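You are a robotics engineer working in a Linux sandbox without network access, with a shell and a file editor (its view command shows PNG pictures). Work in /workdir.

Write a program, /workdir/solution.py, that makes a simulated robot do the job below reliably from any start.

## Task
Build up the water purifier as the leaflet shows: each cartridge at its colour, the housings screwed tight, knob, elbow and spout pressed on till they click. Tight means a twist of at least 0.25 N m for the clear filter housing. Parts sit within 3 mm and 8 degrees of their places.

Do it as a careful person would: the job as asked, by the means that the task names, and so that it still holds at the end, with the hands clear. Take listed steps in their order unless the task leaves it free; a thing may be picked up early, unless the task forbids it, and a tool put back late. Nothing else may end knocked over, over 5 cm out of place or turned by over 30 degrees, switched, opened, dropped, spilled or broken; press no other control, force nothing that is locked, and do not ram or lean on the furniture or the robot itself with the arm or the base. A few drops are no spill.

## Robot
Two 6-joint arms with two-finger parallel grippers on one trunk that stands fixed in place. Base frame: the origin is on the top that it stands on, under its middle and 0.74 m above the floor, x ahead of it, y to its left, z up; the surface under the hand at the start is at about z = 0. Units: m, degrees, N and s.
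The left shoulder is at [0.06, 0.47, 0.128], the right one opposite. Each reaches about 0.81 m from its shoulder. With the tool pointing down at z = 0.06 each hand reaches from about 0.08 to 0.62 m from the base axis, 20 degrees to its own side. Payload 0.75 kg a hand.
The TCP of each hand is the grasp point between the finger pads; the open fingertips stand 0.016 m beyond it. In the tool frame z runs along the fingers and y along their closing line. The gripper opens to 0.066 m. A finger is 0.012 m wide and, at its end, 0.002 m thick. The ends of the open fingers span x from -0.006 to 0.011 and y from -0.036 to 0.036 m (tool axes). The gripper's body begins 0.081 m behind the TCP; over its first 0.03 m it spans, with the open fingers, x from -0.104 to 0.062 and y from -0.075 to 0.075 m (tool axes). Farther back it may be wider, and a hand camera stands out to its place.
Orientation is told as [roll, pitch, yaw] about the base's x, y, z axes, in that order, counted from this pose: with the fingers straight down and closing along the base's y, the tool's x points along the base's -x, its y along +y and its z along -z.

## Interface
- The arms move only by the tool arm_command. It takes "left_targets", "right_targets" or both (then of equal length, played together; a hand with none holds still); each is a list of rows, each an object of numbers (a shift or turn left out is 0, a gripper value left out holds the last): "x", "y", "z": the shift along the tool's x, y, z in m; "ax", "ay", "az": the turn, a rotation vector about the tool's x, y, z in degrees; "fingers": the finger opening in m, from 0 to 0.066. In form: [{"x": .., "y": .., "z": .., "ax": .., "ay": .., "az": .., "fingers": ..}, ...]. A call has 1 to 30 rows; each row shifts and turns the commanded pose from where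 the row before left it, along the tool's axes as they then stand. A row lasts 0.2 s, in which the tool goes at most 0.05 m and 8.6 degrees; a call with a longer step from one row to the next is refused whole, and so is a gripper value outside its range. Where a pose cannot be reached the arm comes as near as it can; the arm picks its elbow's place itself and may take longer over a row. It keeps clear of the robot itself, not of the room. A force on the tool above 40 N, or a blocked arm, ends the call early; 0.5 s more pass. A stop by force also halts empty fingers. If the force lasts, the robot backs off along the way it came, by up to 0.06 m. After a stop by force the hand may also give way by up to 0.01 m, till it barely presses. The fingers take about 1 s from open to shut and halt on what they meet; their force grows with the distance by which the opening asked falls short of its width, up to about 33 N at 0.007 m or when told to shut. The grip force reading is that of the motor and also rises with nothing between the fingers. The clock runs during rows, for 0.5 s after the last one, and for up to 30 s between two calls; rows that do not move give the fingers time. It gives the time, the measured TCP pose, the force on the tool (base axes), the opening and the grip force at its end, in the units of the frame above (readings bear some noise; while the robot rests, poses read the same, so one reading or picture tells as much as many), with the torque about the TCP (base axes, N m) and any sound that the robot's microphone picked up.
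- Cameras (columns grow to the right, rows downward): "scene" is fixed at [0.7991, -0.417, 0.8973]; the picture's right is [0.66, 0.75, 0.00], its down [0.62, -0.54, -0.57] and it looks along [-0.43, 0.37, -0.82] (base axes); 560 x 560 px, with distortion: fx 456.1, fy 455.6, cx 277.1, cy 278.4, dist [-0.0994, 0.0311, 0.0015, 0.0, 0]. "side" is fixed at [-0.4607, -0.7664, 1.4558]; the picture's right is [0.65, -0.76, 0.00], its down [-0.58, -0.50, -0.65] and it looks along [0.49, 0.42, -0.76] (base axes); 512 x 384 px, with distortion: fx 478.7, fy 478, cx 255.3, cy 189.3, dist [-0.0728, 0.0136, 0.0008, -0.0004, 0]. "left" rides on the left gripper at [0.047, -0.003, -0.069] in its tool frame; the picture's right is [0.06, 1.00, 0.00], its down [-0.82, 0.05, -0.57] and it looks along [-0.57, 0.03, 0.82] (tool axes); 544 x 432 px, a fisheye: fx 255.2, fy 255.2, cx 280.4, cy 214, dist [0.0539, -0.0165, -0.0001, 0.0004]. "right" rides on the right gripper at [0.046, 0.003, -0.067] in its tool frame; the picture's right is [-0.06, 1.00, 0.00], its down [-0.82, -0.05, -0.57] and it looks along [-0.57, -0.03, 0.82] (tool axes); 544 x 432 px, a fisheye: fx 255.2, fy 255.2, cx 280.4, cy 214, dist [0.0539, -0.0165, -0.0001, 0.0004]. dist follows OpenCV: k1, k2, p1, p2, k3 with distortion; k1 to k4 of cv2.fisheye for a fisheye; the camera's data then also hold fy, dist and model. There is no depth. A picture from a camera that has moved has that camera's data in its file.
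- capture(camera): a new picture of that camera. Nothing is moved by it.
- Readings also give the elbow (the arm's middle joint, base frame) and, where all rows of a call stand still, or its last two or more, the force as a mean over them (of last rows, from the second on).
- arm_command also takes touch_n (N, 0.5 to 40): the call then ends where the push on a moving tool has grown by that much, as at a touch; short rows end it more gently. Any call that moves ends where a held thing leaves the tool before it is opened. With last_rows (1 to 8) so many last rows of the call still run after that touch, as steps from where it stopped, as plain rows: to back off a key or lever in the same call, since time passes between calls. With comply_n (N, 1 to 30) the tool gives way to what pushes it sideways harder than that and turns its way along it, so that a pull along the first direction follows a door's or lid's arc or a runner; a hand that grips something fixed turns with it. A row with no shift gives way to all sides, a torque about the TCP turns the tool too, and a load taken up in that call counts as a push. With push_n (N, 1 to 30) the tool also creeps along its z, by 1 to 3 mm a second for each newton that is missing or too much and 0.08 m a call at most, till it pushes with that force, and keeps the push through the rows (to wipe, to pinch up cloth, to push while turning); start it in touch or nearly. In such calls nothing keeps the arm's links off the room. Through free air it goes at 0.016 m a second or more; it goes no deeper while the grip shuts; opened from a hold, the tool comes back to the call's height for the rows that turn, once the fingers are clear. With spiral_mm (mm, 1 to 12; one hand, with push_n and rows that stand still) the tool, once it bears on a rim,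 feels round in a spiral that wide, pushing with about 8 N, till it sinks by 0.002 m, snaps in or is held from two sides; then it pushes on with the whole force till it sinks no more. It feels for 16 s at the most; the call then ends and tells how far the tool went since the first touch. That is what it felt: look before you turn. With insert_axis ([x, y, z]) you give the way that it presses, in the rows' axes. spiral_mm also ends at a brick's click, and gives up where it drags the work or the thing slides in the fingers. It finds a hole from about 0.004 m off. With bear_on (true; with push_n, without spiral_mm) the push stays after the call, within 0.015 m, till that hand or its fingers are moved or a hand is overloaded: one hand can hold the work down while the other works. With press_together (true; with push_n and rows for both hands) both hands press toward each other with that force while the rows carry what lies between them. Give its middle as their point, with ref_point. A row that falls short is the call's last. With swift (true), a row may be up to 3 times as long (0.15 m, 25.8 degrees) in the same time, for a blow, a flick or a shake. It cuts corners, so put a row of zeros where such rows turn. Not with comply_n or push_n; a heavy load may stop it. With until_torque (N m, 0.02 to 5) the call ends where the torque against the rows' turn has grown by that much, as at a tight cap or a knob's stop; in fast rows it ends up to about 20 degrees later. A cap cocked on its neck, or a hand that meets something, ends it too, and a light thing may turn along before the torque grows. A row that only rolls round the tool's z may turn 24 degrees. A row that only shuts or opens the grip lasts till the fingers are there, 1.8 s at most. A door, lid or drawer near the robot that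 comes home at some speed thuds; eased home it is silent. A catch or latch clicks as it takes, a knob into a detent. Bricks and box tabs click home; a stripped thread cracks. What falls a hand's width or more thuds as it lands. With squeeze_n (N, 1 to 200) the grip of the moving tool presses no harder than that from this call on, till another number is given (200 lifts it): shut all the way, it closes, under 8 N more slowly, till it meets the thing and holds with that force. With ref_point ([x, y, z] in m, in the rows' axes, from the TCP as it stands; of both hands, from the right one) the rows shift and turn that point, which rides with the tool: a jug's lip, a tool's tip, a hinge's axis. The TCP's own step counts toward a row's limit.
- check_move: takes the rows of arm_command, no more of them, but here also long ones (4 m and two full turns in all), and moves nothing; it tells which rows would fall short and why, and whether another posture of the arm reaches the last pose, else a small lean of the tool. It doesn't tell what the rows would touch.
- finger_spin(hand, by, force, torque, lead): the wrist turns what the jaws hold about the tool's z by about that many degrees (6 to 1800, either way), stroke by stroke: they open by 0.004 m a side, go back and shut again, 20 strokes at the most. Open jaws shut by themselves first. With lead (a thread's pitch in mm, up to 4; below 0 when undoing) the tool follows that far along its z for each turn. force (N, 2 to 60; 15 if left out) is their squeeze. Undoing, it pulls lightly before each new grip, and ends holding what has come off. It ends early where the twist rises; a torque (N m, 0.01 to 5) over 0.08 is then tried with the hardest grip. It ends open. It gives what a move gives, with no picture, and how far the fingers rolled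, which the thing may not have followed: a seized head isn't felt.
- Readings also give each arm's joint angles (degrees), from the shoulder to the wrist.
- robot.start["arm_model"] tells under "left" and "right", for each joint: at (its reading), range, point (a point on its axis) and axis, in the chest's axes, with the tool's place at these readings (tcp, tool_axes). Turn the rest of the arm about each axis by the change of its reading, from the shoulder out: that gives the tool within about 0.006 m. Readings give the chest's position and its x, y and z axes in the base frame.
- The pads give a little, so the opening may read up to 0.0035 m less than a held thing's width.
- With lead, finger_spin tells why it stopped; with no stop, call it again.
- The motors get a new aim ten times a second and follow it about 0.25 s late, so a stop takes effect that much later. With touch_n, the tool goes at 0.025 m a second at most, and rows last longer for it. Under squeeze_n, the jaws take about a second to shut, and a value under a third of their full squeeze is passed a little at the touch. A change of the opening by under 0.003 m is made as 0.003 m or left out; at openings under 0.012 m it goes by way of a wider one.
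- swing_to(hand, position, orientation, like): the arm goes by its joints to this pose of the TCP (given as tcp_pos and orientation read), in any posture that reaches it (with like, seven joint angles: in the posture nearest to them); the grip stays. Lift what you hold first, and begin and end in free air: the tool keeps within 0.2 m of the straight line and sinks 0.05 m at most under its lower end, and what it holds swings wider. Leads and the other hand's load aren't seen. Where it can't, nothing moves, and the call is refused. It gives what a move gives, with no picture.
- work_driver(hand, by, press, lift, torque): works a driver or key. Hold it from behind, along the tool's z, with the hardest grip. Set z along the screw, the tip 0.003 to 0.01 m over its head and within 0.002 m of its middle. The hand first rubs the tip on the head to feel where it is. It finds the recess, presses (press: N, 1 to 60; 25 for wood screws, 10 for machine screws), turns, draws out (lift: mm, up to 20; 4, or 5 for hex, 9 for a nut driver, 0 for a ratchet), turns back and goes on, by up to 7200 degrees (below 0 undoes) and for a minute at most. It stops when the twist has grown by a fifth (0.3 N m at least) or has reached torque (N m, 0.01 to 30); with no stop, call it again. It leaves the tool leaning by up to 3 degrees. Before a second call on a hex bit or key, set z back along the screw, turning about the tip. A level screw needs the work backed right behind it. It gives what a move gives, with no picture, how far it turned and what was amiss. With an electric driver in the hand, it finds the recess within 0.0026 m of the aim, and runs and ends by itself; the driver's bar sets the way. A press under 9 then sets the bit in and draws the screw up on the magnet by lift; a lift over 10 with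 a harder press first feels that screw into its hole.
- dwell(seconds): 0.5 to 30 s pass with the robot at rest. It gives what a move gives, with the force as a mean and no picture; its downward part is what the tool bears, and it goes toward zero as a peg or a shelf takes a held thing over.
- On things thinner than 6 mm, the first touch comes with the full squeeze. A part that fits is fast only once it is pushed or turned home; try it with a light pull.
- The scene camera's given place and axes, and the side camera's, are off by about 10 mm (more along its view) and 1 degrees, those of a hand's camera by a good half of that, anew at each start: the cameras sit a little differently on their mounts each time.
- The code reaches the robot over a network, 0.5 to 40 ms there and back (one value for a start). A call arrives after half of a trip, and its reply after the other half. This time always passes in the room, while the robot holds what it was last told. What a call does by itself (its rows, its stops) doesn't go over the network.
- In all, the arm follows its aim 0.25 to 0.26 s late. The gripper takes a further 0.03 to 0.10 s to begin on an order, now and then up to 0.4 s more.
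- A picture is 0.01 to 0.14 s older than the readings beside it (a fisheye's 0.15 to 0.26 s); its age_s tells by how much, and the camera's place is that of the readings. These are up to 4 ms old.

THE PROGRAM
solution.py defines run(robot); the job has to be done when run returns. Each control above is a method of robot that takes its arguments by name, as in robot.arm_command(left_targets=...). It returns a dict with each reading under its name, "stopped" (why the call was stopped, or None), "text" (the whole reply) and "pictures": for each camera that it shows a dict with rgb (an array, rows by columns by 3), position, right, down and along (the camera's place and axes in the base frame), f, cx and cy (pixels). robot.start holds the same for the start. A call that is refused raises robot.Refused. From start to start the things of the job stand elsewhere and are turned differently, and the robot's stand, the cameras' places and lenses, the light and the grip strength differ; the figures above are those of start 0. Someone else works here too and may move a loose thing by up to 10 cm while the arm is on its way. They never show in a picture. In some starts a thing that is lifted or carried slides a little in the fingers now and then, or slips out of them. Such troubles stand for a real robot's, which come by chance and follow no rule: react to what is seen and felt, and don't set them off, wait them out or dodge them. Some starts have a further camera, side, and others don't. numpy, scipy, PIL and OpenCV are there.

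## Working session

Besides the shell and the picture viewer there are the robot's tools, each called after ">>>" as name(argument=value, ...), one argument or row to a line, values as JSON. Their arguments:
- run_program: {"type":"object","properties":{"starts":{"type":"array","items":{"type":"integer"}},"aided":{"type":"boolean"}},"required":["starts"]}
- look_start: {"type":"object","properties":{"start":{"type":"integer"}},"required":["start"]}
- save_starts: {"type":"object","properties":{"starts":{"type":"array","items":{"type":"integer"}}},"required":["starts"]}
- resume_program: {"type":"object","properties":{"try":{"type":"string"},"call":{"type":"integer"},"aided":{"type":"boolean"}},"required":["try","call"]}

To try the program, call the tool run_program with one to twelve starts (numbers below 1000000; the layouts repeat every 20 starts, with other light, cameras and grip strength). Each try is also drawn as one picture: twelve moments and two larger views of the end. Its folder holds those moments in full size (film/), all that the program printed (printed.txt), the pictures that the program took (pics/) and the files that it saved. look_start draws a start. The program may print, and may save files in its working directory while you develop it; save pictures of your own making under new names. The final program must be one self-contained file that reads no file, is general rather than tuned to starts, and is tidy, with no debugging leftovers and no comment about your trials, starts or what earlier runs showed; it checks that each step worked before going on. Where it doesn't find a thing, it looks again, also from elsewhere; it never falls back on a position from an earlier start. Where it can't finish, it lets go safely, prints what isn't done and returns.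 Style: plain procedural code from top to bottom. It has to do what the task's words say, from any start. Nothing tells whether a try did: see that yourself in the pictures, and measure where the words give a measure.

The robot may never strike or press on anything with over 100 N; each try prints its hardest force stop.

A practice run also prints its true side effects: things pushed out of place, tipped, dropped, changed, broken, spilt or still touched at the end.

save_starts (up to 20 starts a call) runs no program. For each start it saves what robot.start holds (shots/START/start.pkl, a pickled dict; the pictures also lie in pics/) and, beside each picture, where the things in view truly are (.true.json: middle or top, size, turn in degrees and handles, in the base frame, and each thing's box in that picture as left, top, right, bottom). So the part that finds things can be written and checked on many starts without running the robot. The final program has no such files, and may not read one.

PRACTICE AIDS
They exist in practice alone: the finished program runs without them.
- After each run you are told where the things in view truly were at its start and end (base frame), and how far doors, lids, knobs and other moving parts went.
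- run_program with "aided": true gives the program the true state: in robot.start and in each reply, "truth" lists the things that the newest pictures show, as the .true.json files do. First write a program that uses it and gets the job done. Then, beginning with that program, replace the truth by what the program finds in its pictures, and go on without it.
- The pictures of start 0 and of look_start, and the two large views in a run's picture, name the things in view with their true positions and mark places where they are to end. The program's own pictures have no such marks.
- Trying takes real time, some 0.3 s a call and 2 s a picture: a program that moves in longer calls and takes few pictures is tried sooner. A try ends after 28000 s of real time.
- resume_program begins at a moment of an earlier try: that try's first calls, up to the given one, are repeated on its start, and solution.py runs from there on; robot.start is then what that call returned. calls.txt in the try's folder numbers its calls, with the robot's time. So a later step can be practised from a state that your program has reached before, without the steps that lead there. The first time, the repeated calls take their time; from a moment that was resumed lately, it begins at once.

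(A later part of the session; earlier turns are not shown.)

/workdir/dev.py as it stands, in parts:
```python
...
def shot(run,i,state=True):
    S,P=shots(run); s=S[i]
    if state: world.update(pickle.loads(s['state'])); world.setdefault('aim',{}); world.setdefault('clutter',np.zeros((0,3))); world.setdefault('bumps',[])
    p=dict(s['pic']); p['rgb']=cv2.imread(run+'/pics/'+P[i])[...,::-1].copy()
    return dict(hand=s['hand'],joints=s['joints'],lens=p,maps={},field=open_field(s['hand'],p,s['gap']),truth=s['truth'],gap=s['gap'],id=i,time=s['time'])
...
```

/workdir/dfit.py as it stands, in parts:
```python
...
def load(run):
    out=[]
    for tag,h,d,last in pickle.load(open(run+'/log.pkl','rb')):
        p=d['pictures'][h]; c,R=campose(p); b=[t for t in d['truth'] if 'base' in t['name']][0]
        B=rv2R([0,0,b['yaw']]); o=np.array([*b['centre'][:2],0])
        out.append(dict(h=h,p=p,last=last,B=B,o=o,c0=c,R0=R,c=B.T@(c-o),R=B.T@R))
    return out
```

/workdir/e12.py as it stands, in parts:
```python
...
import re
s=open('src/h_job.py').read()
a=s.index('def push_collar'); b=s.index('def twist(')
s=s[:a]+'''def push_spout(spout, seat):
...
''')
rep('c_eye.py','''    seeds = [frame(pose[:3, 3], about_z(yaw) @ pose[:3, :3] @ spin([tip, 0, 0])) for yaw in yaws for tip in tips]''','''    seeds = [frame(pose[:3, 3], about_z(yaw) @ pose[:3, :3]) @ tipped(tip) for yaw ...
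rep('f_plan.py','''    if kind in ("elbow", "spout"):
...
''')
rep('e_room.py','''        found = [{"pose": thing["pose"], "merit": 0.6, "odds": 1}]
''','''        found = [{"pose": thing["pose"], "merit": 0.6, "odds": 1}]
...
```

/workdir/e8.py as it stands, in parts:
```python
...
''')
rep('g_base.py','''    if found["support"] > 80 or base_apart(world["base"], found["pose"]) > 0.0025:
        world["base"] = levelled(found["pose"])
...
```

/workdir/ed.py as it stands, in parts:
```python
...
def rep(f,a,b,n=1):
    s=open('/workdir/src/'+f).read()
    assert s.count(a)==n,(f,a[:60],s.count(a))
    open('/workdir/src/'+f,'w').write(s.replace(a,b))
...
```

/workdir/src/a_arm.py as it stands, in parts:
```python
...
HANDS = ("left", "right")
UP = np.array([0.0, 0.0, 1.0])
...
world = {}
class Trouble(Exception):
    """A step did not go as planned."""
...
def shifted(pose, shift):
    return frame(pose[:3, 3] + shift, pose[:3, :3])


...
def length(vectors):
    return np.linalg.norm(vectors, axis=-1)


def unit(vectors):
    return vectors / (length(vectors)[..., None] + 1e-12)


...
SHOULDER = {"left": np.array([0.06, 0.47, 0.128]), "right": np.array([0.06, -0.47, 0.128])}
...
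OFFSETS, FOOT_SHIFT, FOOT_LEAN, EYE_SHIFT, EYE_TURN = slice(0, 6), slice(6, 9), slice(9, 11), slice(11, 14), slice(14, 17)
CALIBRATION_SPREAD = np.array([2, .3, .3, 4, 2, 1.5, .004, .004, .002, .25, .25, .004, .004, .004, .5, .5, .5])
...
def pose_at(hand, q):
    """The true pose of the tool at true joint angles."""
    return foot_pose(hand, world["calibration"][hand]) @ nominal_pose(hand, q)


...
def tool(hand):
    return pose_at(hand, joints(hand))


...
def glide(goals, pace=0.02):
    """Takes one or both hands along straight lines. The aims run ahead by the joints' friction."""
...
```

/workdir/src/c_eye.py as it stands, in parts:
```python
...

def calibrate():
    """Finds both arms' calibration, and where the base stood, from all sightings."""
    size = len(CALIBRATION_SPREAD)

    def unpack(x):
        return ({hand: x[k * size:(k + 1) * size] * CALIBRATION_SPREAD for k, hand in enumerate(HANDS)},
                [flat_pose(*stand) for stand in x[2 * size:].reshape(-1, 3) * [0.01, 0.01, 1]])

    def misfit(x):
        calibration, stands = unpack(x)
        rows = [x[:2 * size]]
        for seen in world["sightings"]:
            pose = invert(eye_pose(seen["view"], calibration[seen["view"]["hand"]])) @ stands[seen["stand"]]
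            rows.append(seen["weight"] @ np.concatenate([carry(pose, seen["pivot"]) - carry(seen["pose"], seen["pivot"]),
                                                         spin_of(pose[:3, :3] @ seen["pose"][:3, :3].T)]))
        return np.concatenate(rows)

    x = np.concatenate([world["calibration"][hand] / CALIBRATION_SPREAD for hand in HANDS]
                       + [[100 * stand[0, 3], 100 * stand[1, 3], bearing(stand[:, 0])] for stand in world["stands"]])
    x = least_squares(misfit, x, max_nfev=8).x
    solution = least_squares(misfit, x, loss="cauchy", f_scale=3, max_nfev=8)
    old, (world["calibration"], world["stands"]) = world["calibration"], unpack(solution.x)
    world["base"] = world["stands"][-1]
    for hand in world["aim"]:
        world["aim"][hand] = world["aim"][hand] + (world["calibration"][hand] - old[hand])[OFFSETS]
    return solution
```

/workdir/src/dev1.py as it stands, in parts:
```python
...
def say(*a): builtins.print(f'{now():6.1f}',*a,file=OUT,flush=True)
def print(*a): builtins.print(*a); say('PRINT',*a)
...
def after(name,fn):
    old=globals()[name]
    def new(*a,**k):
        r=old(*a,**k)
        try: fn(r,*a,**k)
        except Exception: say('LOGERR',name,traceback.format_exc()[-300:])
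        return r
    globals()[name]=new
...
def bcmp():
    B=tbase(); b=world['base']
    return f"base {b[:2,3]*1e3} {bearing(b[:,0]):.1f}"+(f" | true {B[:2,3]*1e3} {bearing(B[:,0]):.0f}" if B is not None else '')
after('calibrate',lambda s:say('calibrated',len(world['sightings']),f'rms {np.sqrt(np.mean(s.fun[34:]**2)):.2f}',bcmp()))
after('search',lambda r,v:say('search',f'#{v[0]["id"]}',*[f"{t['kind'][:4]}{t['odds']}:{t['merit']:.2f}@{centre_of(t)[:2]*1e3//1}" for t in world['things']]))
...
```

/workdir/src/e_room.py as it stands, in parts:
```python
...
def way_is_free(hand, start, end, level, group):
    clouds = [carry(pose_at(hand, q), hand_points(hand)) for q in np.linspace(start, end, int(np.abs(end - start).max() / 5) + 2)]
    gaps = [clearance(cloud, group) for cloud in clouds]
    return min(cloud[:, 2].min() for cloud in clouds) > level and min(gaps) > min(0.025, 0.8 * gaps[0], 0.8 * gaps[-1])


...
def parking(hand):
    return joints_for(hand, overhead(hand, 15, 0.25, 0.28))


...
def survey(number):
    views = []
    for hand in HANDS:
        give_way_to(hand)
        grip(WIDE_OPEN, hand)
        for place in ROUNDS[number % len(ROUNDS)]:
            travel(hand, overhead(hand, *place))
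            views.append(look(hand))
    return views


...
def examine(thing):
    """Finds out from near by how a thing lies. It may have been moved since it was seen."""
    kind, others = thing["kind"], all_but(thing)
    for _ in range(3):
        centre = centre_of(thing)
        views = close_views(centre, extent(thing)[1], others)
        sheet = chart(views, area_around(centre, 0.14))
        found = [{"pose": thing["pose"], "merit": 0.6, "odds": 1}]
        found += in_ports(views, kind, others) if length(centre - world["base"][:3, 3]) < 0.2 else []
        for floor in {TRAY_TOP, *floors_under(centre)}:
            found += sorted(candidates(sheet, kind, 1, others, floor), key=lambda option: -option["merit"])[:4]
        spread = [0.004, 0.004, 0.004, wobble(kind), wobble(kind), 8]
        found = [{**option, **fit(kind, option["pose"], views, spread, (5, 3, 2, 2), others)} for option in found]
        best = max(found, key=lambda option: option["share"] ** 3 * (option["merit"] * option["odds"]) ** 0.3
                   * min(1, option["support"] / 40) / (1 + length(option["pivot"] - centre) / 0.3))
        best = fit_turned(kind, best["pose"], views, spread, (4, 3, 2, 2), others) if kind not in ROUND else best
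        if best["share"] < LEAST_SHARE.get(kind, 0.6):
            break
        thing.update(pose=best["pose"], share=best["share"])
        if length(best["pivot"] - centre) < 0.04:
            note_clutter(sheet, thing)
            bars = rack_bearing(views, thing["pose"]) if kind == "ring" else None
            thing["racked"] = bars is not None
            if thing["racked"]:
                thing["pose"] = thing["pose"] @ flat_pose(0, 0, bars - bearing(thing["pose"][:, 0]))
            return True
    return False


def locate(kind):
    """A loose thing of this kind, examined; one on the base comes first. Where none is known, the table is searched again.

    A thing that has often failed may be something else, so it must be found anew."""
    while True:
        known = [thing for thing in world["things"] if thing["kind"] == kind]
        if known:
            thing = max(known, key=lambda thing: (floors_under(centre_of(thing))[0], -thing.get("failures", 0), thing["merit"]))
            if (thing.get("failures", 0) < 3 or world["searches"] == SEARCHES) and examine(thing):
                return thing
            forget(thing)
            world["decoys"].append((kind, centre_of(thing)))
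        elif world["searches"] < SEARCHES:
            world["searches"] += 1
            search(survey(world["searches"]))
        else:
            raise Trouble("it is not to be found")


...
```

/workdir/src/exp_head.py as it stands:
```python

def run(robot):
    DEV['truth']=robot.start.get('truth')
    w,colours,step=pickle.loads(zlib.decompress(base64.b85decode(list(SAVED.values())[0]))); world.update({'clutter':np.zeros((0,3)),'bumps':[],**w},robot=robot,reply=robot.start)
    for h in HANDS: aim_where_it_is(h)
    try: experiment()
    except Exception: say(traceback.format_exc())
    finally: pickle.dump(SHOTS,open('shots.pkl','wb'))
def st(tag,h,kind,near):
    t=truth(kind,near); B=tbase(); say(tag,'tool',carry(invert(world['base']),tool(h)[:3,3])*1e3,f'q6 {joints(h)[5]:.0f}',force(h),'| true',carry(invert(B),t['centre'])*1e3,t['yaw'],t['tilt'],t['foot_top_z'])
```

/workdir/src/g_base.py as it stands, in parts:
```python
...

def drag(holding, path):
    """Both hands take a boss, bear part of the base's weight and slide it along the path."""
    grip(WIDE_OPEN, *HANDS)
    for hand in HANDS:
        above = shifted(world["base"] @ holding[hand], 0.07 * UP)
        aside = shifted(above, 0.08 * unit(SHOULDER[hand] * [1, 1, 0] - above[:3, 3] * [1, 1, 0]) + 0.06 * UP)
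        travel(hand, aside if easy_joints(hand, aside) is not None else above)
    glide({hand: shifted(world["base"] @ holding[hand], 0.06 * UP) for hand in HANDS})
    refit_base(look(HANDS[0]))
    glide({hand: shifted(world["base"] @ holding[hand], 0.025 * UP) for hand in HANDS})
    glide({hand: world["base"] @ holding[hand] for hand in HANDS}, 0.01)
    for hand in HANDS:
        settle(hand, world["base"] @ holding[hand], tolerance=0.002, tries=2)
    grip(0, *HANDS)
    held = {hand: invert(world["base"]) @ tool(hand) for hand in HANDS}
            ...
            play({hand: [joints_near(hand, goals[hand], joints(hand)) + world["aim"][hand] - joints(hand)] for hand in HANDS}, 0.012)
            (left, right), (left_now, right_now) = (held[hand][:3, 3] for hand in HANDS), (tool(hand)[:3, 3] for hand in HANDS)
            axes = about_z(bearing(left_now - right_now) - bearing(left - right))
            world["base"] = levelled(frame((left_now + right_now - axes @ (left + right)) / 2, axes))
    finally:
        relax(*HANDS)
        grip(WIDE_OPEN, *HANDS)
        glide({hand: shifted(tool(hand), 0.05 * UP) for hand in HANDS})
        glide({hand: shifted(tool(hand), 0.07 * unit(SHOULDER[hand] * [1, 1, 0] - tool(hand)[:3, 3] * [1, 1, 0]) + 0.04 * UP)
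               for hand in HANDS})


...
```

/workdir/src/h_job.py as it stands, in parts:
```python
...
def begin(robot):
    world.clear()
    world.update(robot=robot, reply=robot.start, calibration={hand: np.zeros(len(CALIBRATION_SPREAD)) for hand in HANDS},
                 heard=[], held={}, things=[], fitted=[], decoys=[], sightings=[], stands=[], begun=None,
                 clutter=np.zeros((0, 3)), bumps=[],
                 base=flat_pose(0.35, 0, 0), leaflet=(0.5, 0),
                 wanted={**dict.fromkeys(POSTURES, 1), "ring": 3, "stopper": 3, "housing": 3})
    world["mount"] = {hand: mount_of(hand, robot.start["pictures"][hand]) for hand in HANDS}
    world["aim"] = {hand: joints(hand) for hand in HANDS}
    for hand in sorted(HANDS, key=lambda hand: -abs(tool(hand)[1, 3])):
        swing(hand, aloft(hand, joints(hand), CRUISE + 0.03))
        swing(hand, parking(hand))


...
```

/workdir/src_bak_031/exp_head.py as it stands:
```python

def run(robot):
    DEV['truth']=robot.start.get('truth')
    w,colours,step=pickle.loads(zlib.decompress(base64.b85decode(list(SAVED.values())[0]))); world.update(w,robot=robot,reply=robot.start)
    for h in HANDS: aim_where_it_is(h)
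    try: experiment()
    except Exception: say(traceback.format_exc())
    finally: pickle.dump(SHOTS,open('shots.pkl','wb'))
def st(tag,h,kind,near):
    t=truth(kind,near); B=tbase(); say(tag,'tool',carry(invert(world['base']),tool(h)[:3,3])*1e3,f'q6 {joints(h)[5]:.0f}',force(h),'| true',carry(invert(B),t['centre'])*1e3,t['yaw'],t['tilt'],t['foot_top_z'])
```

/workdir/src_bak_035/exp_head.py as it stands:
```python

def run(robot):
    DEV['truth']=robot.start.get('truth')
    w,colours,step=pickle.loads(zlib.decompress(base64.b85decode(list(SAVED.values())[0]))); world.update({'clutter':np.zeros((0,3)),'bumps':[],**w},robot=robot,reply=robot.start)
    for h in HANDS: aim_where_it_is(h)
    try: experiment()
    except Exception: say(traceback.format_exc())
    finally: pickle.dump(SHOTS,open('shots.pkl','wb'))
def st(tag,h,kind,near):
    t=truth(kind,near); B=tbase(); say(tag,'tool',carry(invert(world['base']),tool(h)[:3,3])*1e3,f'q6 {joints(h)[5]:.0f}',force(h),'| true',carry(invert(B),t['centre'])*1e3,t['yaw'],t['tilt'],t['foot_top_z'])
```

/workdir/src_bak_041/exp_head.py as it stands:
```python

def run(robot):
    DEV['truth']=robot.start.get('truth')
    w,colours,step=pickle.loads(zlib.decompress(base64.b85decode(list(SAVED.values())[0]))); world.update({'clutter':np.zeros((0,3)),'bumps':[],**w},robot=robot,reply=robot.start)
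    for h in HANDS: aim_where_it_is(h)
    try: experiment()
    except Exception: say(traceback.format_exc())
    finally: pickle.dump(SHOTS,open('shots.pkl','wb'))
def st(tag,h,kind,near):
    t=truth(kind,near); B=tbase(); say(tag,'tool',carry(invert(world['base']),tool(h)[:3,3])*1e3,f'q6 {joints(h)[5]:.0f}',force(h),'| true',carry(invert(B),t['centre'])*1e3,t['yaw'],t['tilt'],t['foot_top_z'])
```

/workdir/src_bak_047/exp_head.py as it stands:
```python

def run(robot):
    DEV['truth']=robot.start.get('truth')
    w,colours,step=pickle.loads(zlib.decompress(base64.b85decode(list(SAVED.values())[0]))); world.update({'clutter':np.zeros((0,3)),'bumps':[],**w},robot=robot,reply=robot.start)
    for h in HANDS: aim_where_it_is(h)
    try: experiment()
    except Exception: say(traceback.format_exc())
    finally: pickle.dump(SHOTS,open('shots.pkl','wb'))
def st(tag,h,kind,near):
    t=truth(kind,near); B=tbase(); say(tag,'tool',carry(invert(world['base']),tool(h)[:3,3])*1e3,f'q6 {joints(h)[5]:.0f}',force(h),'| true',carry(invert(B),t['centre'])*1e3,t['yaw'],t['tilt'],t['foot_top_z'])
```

```bash
cd /workdir && cat > e13.py <<'EOF'
from ed import *
rep('e_room.py','''    return min(cloud[:, 2].min() for cloud in clouds) > level and min(gaps) > min(0.025, 0.8 * gaps[0], 0.8 * gaps[-1])''',
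'''    least = min(0.025, gaps[0] - 0.2 * abs(gaps[0]), 0.8 * gaps[-1])
    return min(cloud[:, 2].min() for cloud in clouds) > level and min(gaps) >= least''')
rep('g_base.py','''def drag(holding, path):''','''def homeward(hand, pose, distance, height):
    """The pose, raised and shifted toward where the hand parks."""
    way = (pose_at(hand, parking(hand)) - pose)[:3, 3] * [1, 1, 0]
    return shifted(pose, distance * unit(way) + height * UP)


def drag(holding, path):''')
rep('g_base.py','''        aside = shifted(above, 0.08 * unit(SHOULDER[hand] * [1, 1, 0] - above[:3, 3] * [1, 1, 0]) + 0.06 * UP)
''','''        aside = homeward(hand, above, 0.08, 0.06)
''')
rep('g_base.py','''        glide({hand: shifted(tool(hand), 0.07 * unit(SHOULDER[hand] * [1, 1, 0] - tool(hand)[:3, 3] * [1, 1, 0]) + 0.04 * UP)
               for hand in HANDS})''','''        glide({hand: homeward(hand, tool(hand), 0.07, 0.04) for hand in HANDS})''')
rep('c_eye.py','''def calibrate():
    """Finds both arms' calibration, and where the base stood, from all sightings."""''','''def calibrate(least):
    """Finds both arms' calibration and where the base stood. Sightings that disagree with the rest are dropped;
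    of the newest ones each hand must keep the least number."""''')
rep('c_eye.py','''    x = least_squares(misfit, x, max_nfev=8).x
    solution = least_squares(misfit, x, loss="cauchy", f_scale=3, max_nfev=8)
''','''    while True:
        newest = [seen["view"]["hand"] for seen in world["sightings"] if seen["stand"] == len(world["stands"]) - 1]
        if min(newest.count(hand) for hand in HANDS) < least:
            raise Trouble("the base does not show where it was seen")
        solution = least_squares(misfit, x, max_nfev=10)
        misfits = length(solution.fun[2 * size:].reshape(-1, 6))
        if misfits.max() < 8:
            break
        del world["sightings"][np.argmax(misfits)]
    if length(solution.x[:2 * size]) > 10:
        raise Trouble("the two hands do not agree on where the base is")
''')
rep('c_eye.py','''(world["calibration"][hand] - old[hand])[OFFSETS]
    return solution''','''(world["calibration"][hand] - old[hand])[OFFSETS]''')
rep('e_room.py','''    for hand in HANDS:
        if sum(seen["view"]["hand"] == hand and seen["stand"] == len(world["stands"]) - 1 for seen in world["sightings"]) < count / 2:
            raise Trouble("the base does not show where it was seen")
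    calibrate()
''','''    calibrate(count / 2)
''')
rep('h_job.py','''    for _ in range(3):
        try:
            world["base"], views''','''    for _ in range(3):
        world.update(sightings=[], stands=[])
        try:
            world["base"], views''')
rep('h_job.py','decoys=[], sightings=[], stands=[], begun=None,','decoys=[], begun=None,')
rep('dev1.py','''after('calibrate',lambda s:say('calibrated',len(world['sightings']),f'rms {np.sqrt(np.mean(s.fun[34:]**2)):.2f}',bcmp()))''','''after('calibrate',lambda s,n:say('calibrated',len(world['sightings']),f"norm {length(np.concatenate([world['calibration'][h]/CALIBRATION_SPREAD for h in HANDS])):.1f}",bcmp()))''')
EOF
python3 e13.py; cat > t73.py <<'EOF'
from dev import *
R='runs/048_start89'
V=[shot(R,i) for i in range(18,38)]
world.update(sightings=pickle.load(open('tmp/s89.pkl','rb')),stands=[world['base']],aim={})
t=time.process_time(); calibrate(5); print(len(world['sightings']),world['calibration'],world['base'][:3,3],time.process_time()-t)
EOF
python3 t73.py; grep "search" runs/048_start87/out.txt | cut -c1-500
```

```text
19 {'left': array([-0.689, -0.089, -0.118,  2.667, -0.743,  0.221, -0.   ,  0.001, -0.001, -0.006,  0.153, -0.003, -0.002, -0.006,  0.087,  0.067,  0.049]), 'right': array([-0.515, -0.207, -0.264,  2.721, -1.134, -3.483,  0.   , -0.001, -0.001,  0.416,  0.194,  0.006, -0.   , -0.003,  0.119, -0.685, -0.38 ])} [ 0.388 -0.008  0.   ] 1.2217151689999999
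 121.2 search #0 hous1:0.34@[ 429. -291.] hous0.7:0.23@[ 399. -373.] hous0.7:0.23@[ 398. -455.] oran1:0.62@[466. 345.] whit1:0.46@[402. 246.] blac1:0.42@[431. 144.] ring1:0.91@[261. 233.] ring1:0.91@[261. 145.] ring1:0.89@[262. 321.] stop1:0.91@[330. 260.] stop1:0.89@[339. 191.] stop1:0.86@[346. 144.] elbo1:0.71@[ 321. -403.] spou1:0.27@[ 307. -309.] knob1:0.60@[ 293. -550.]
 286.3 search #50 hous1:0.32@[ 429. -291.] hous0.7:0.26@[ 399. -455.] hous0.7:0.24@[ 399. -374.] oran1:0.59@[467. 346.] whit1:0.45@[403. 247.] blac1:0.42@[431. 145.] ring1:0.92@[261. 147.] ring1:0.90@[263. 323.] ring1:0.89@[262. 235.] stop1:0.90@[330. 261.] stop1:0.86@[339. 193.] stop1:0.83@[347. 146.] elbo1:0.70@[ 321. -403.] spou1:0.25@[ 307. -309.] knob1:0.64@[ 294. -550.]
 869.5 search #136 hous0.7:0.10@[ 400. -374.] hous0.7:0.10@[ 299. -460.] elbo1:0.71@[ 321. -403.] spou1:0.29@[ 308. -309.] knob1:0.67@[ 294. -552.]
1141.5 search #171 hous0.7:0.11@[ 398. -454.] elbo1:0.72@[ 320. -402.] spou1:0.28@[ 307. -306.] knob1:0.71@[ 294. -552.]
```

```bash
cd /workdir && grep "examine.*housing" runs/0[34]*/out.txt | grep -v "t[0-3] |" | sed 's/runs.//;s/.out.txt//' | awk '{ $3=""; print }' | cut -c1-230 | sort -k4,4 | awk '/False/ {print} /True/ {for(i=1;i<=NF;i++) if($i=="share") printf "%s ",$(i+1)}'; echo; grep -c . /dev/null; grep "examine.*False" runs/04[1-8]*/out.txt | cut -c1-150
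```

```text
048_start87: 814.0  #132 False housing [ 399.1 -454.8 31.7] y5 t90 | err [-1.4 -2.3 -0.3] y-176.0 t90 share 0.57 [('housing', 0.4, 79), ('housing', 0.35, 68), ('housing', 0.13, 24), ('housing', 0.14, 17), ('housing', 0.15, 17)]
048_start87: 819.6  #134 False housing [ 399.7 -373.1 32.1] y152 t90 | err [-1.8 -1.6 0.1] y-26.0 t90 share 0.56 [('housing', 0.41, 62), ('housing', 0.42, 63), ('housing', 0.17, 20), ('housing', 0.23, 15), ('housing', 0.12, 20)]
048_start87: 913.9  #158 False housing [ 299.7 -459.6 32.5] y-176 t89 | err [-99.8 -8.1 0.5] y-128.0 t90 share 0.31 [('housing', 0.28, 40), ('housing', 0.11, 9), ('housing', 0.1, 12), ('housing', 0.44, 47), ('housing', 0.09, 13)]
048_start89: 848.2  #157 False housing [ 493.3 -316. 23.2] y10 t89 | err [-3.1 -4.6 -8.8] y-171.0 t90 share 0.43 [('housing', 0.2, 38), ('housing', 0.39, 61), ('housing', 0.36, 67), ('housing', 0.44, 59), ('housing', 0.12, 14)]
0.70 0.63 0.60 0.64 0.68 0.59 0.70 0.73 0.62 0.66 0.66 0.68 0.56 0.60 0.69 0.64 0.74 0.74 0.60 0.52 0.72 0.63 0.67 0.58 0.72 0.73 0.78 0.80 0.65 0.73 0.50 0.54 0.61 0.72 0.70 0.72 0.63 0.71 0.70 0.46 048_start89:1384.5 examine  False housing [ 493.1 -316. 22.9] y8 t89 | err [-1.5 8.2 -9.1] y-170.0 t90 share 0.46 [('housing', 0.27, 52), ('housing', 0.45, 85), ('housing', 0.12, 16), ('housing', 0.25, 45), ('housing', 0.17, 27)]

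0
runs/041_start77/out.txt:1435.6  examine #171 False spout [360.5 -73.9  78.3] y-4 t2 | err [  1.6   1.  -16.7] y-6.0 t6 share 0.00  [('spout', 0.48, 1
runs/041_start77/out.txt:1502.7  examine #191 False spout [308.6 604.2  71. ] y-63 t2 | err [-50.3 679.1 -24. ] y-6.0 t6 share 0.41  [('spout', 0.32, 
runs/041_start77/out.txt:1570.0  examine #211 False spout [486.9 138.5   8.9] y98 t94 | err [128.  213.4 -86.1] y-6.0 t6 share 0.41  [('spout', 0.39, 
runs/041_start77/out.txt:1638.5  examine #231 False spout [346.3 600.   71.7] y50 t4 | err [-12.6 674.9 -23.3] y-6.0 t6 share 0.41  [('spout', 0.55, 7
runs/041_start78/out.txt: 666.6  examine #120 False stopper [377.5 438.7  13.3] y0 t3 | err [-55.8  66.5   0.3] y-144.0 t0 share 0.90  [('stopper', 0.
runs/041_start79/out.txt: 834.6  examine #167 False stopper [328.2  73.2  17.3] y54 t86 | err [0.8 0.4 1.3] y141.0 t90 share 0.64  [('stopper', 0.44, 
runs/041_start79/out.txt: 906.3  examine #191 False stopper [ 471.5 -360.    16.4] y176 t37 | err [ 144.2 -432.8    0.4] y141.0 t90 share 1.00  [('sto
runs/041_start82/out.txt: 841.0  examine #165 False stopper [ 67.3 165.5  19.9] y1 t90 | err [ -96.9  126.9 -110.1] y-135.0 t0 share 1.00  [('knob', 0
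runs/041_start82/out.txt: 951.6  examine #191 False stopper [340.3  25.1 130.3] y-65 t0 | err [-1.9  5.4 -7.7] y-121.0 t0 share 0.00  [('stopper', 0.1
runs/041_start82/out.txt: 982.6  examine #198 False stopper [340.    5.3  36.3] y87 t34 | err [  -2.2  -14.4 -101.7] y-121.0 t0 share 0.57  [('stopper
runs/041_start82/out.txt:1052.7  examine #218 False stopper [ 66.7 166.   20. ] y3 t90 | err [ -97.5  127.4 -110. ] y-135.0 t0 share 1.00  [('knob', 0
runs/042_start77/out.txt:1496.1  examine #12 False spout [359.  -77.1  91.7] y-7 t6 | err [13.4 -6.  -3.3] y-30.0 t6 share 0.76  [('spout', 0.5, 112),
runs/042_start77/out.txt:1562.1  examine #32 False spout [308.6 603.5  72.3] y-63 t3 | err [-37.  674.5 -22.7] y-30.0 t6 share 0.40  [('spout', 0.28, 
runs/042_start77/out.txt:1624.8  examine #52 False spout [336.8 554.8  69.5] y104 t3 | err [ -8.8 625.8 -25.5] y-30.0 t6 share 0.42  [('spout', 0.28, 
runs/042_start77/out.txt:1690.5  examine #72 False spout [350.  605.1  71.3] y60 t4 | err [  4.4 676.1 -23.7] y-30.0 t6 share 0.38  [('spout', 0.29, 7
runs/048_start87/out.txt: 814.0  examine #132 False housing [ 399.1 -454.8   31.7] y5 t90 | err [-1.4 -2.3 -0.3] y-176.0 t90 share 0.57  [('housing', 
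runs/048_start87/out.txt: 819.6  examine #134 False housing [ 399.7 -373.1   32.1] y152 t90 | err [-1.8 -1.6  0.1] y-26.0 t90 share 0.56  [('housing',
runs/048_start87/out.txt: 913.9  examine #158 False housing [ 299.7 -459.6   32.5] y-176 t89 | err [-99.8  -8.1   0.5] y-128.0 t90 share 0.31  [('hous
runs/048_start89/out.txt: 761.4  examine #146 False housing [ 507.3 -393.9   56.6] y-1 t2 | err [-7.2  8.2 -4.4] y85.0 t0 share 0.37  [('housing', 0.3
runs/048_start89/out.txt: 848.2  examine #157 False housing [ 493.3 -316.    23.2] y10 t89 | err [-3.1 -4.6 -8.8] y-171.0 t90 share 0.43  [('housing',
runs/048_start89/out.txt: 857.7  examine #159 False housing [ 299.4 -290.4   62.9] y36 t0 | err [-5.  -7.9  1.9] y-84.0 t0 share 0.00  [('housing', 0.
runs/048_start89/out.txt:1384.5  examine #233 False housing [ 493.1 -316.    22.9] y8 t89 | err [-1.5  8.2 -9.1] y-170.0 t90 share 0.46  [('housing', 
```

```bash
cd /workdir && ls && wc -l src/*.py && cat build.py
```

```text
a.txt
b.txt
b1.pkl
build.py
cal.pkl
chk.py
dev.py
dfit.py
dv.py
e1.py
e10.py
e11.py
e12.py
e13.py
e2.py
e3.py
e4.py
e5.py
e6.py
e7.py
e8.py
e9.py
ed.py
layouts.pkl
lib0.py
lib1.py
lib2.py
m.png
mont.py
off.py
pics
res.sh
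runs
shots
solution.py
src
src_bak_031
src_bak_035
src_bak_041
src_bak_047
start0
t1.py
t10.py
t11.py
t12.py
t13.py
t14.py
t15.py
t2.py
t20.py
t21.py
t21b.py
t22.py
t23.py
t24.py
t25.py
t26.py
t27.py
t3.py
t30.py
t31.py
t32.py
t33.py
t34.py
t35.py
t36.py
t37.py
t38.py
t39.py
t4.py
t40.py
t41.py
t42.py
t43.py
t44.py
t45.py
t46.py
t47.py
t48.py
t49.py
t5.py
t50.py
t51.py
t52.py
t53.py
t54.py
t55.py
t56.py
t57.py
t58.py
t59.py
t6.py
t60.py
t61.py
t62.py
t63.py
t64.py
t65.py
t66.py
t67.py
t68.py
t69.py
t7.py
t70.py
t71.py
t72.py
t73.py
t74.py
t75.py
t8.py
t9.py
tmp
v
x1.py
x_hold.py
x_knob.py
x_peck.py
x_sp.py
   316 src/a_arm.py
   116 src/b_shapes.py
   340 src/c_eye.py
   203 src/d_find.py
    42 src/dev0.py
   121 src/dev1.py
   304 src/e_room.py
    10 src/exp_head.py
   170 src/f_plan.py
   165 src/g_base.py
   553 src/h_job.py
  2340 total
import sys,glob,base64,re
src=''.join(open(f).read() for f in sorted(glob.glob('/workdir/src/[a-z]_*.py')))
if sys.argv[1]!='final':
    saved={re.search(r'w_([\d.]+)\.pkz',f)[1]:base64.b85encode(open(f,'rb').read()).decode() for f in sys.argv[2:]}
    src+=open('/workdir/src/dev1.py').read()+f'LAST_STEP={int(sys.argv[1])}\nSAVED={saved!r}\n'
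import os
if os.environ.get('EXP'): src+=open('/workdir/src/exp_head.py').read()+open(os.environ['EXP']).read()
compile(src,'s','exec'); open('/workdir/solution.py','w').write(src); print(len(src),src.count('\n'))
```

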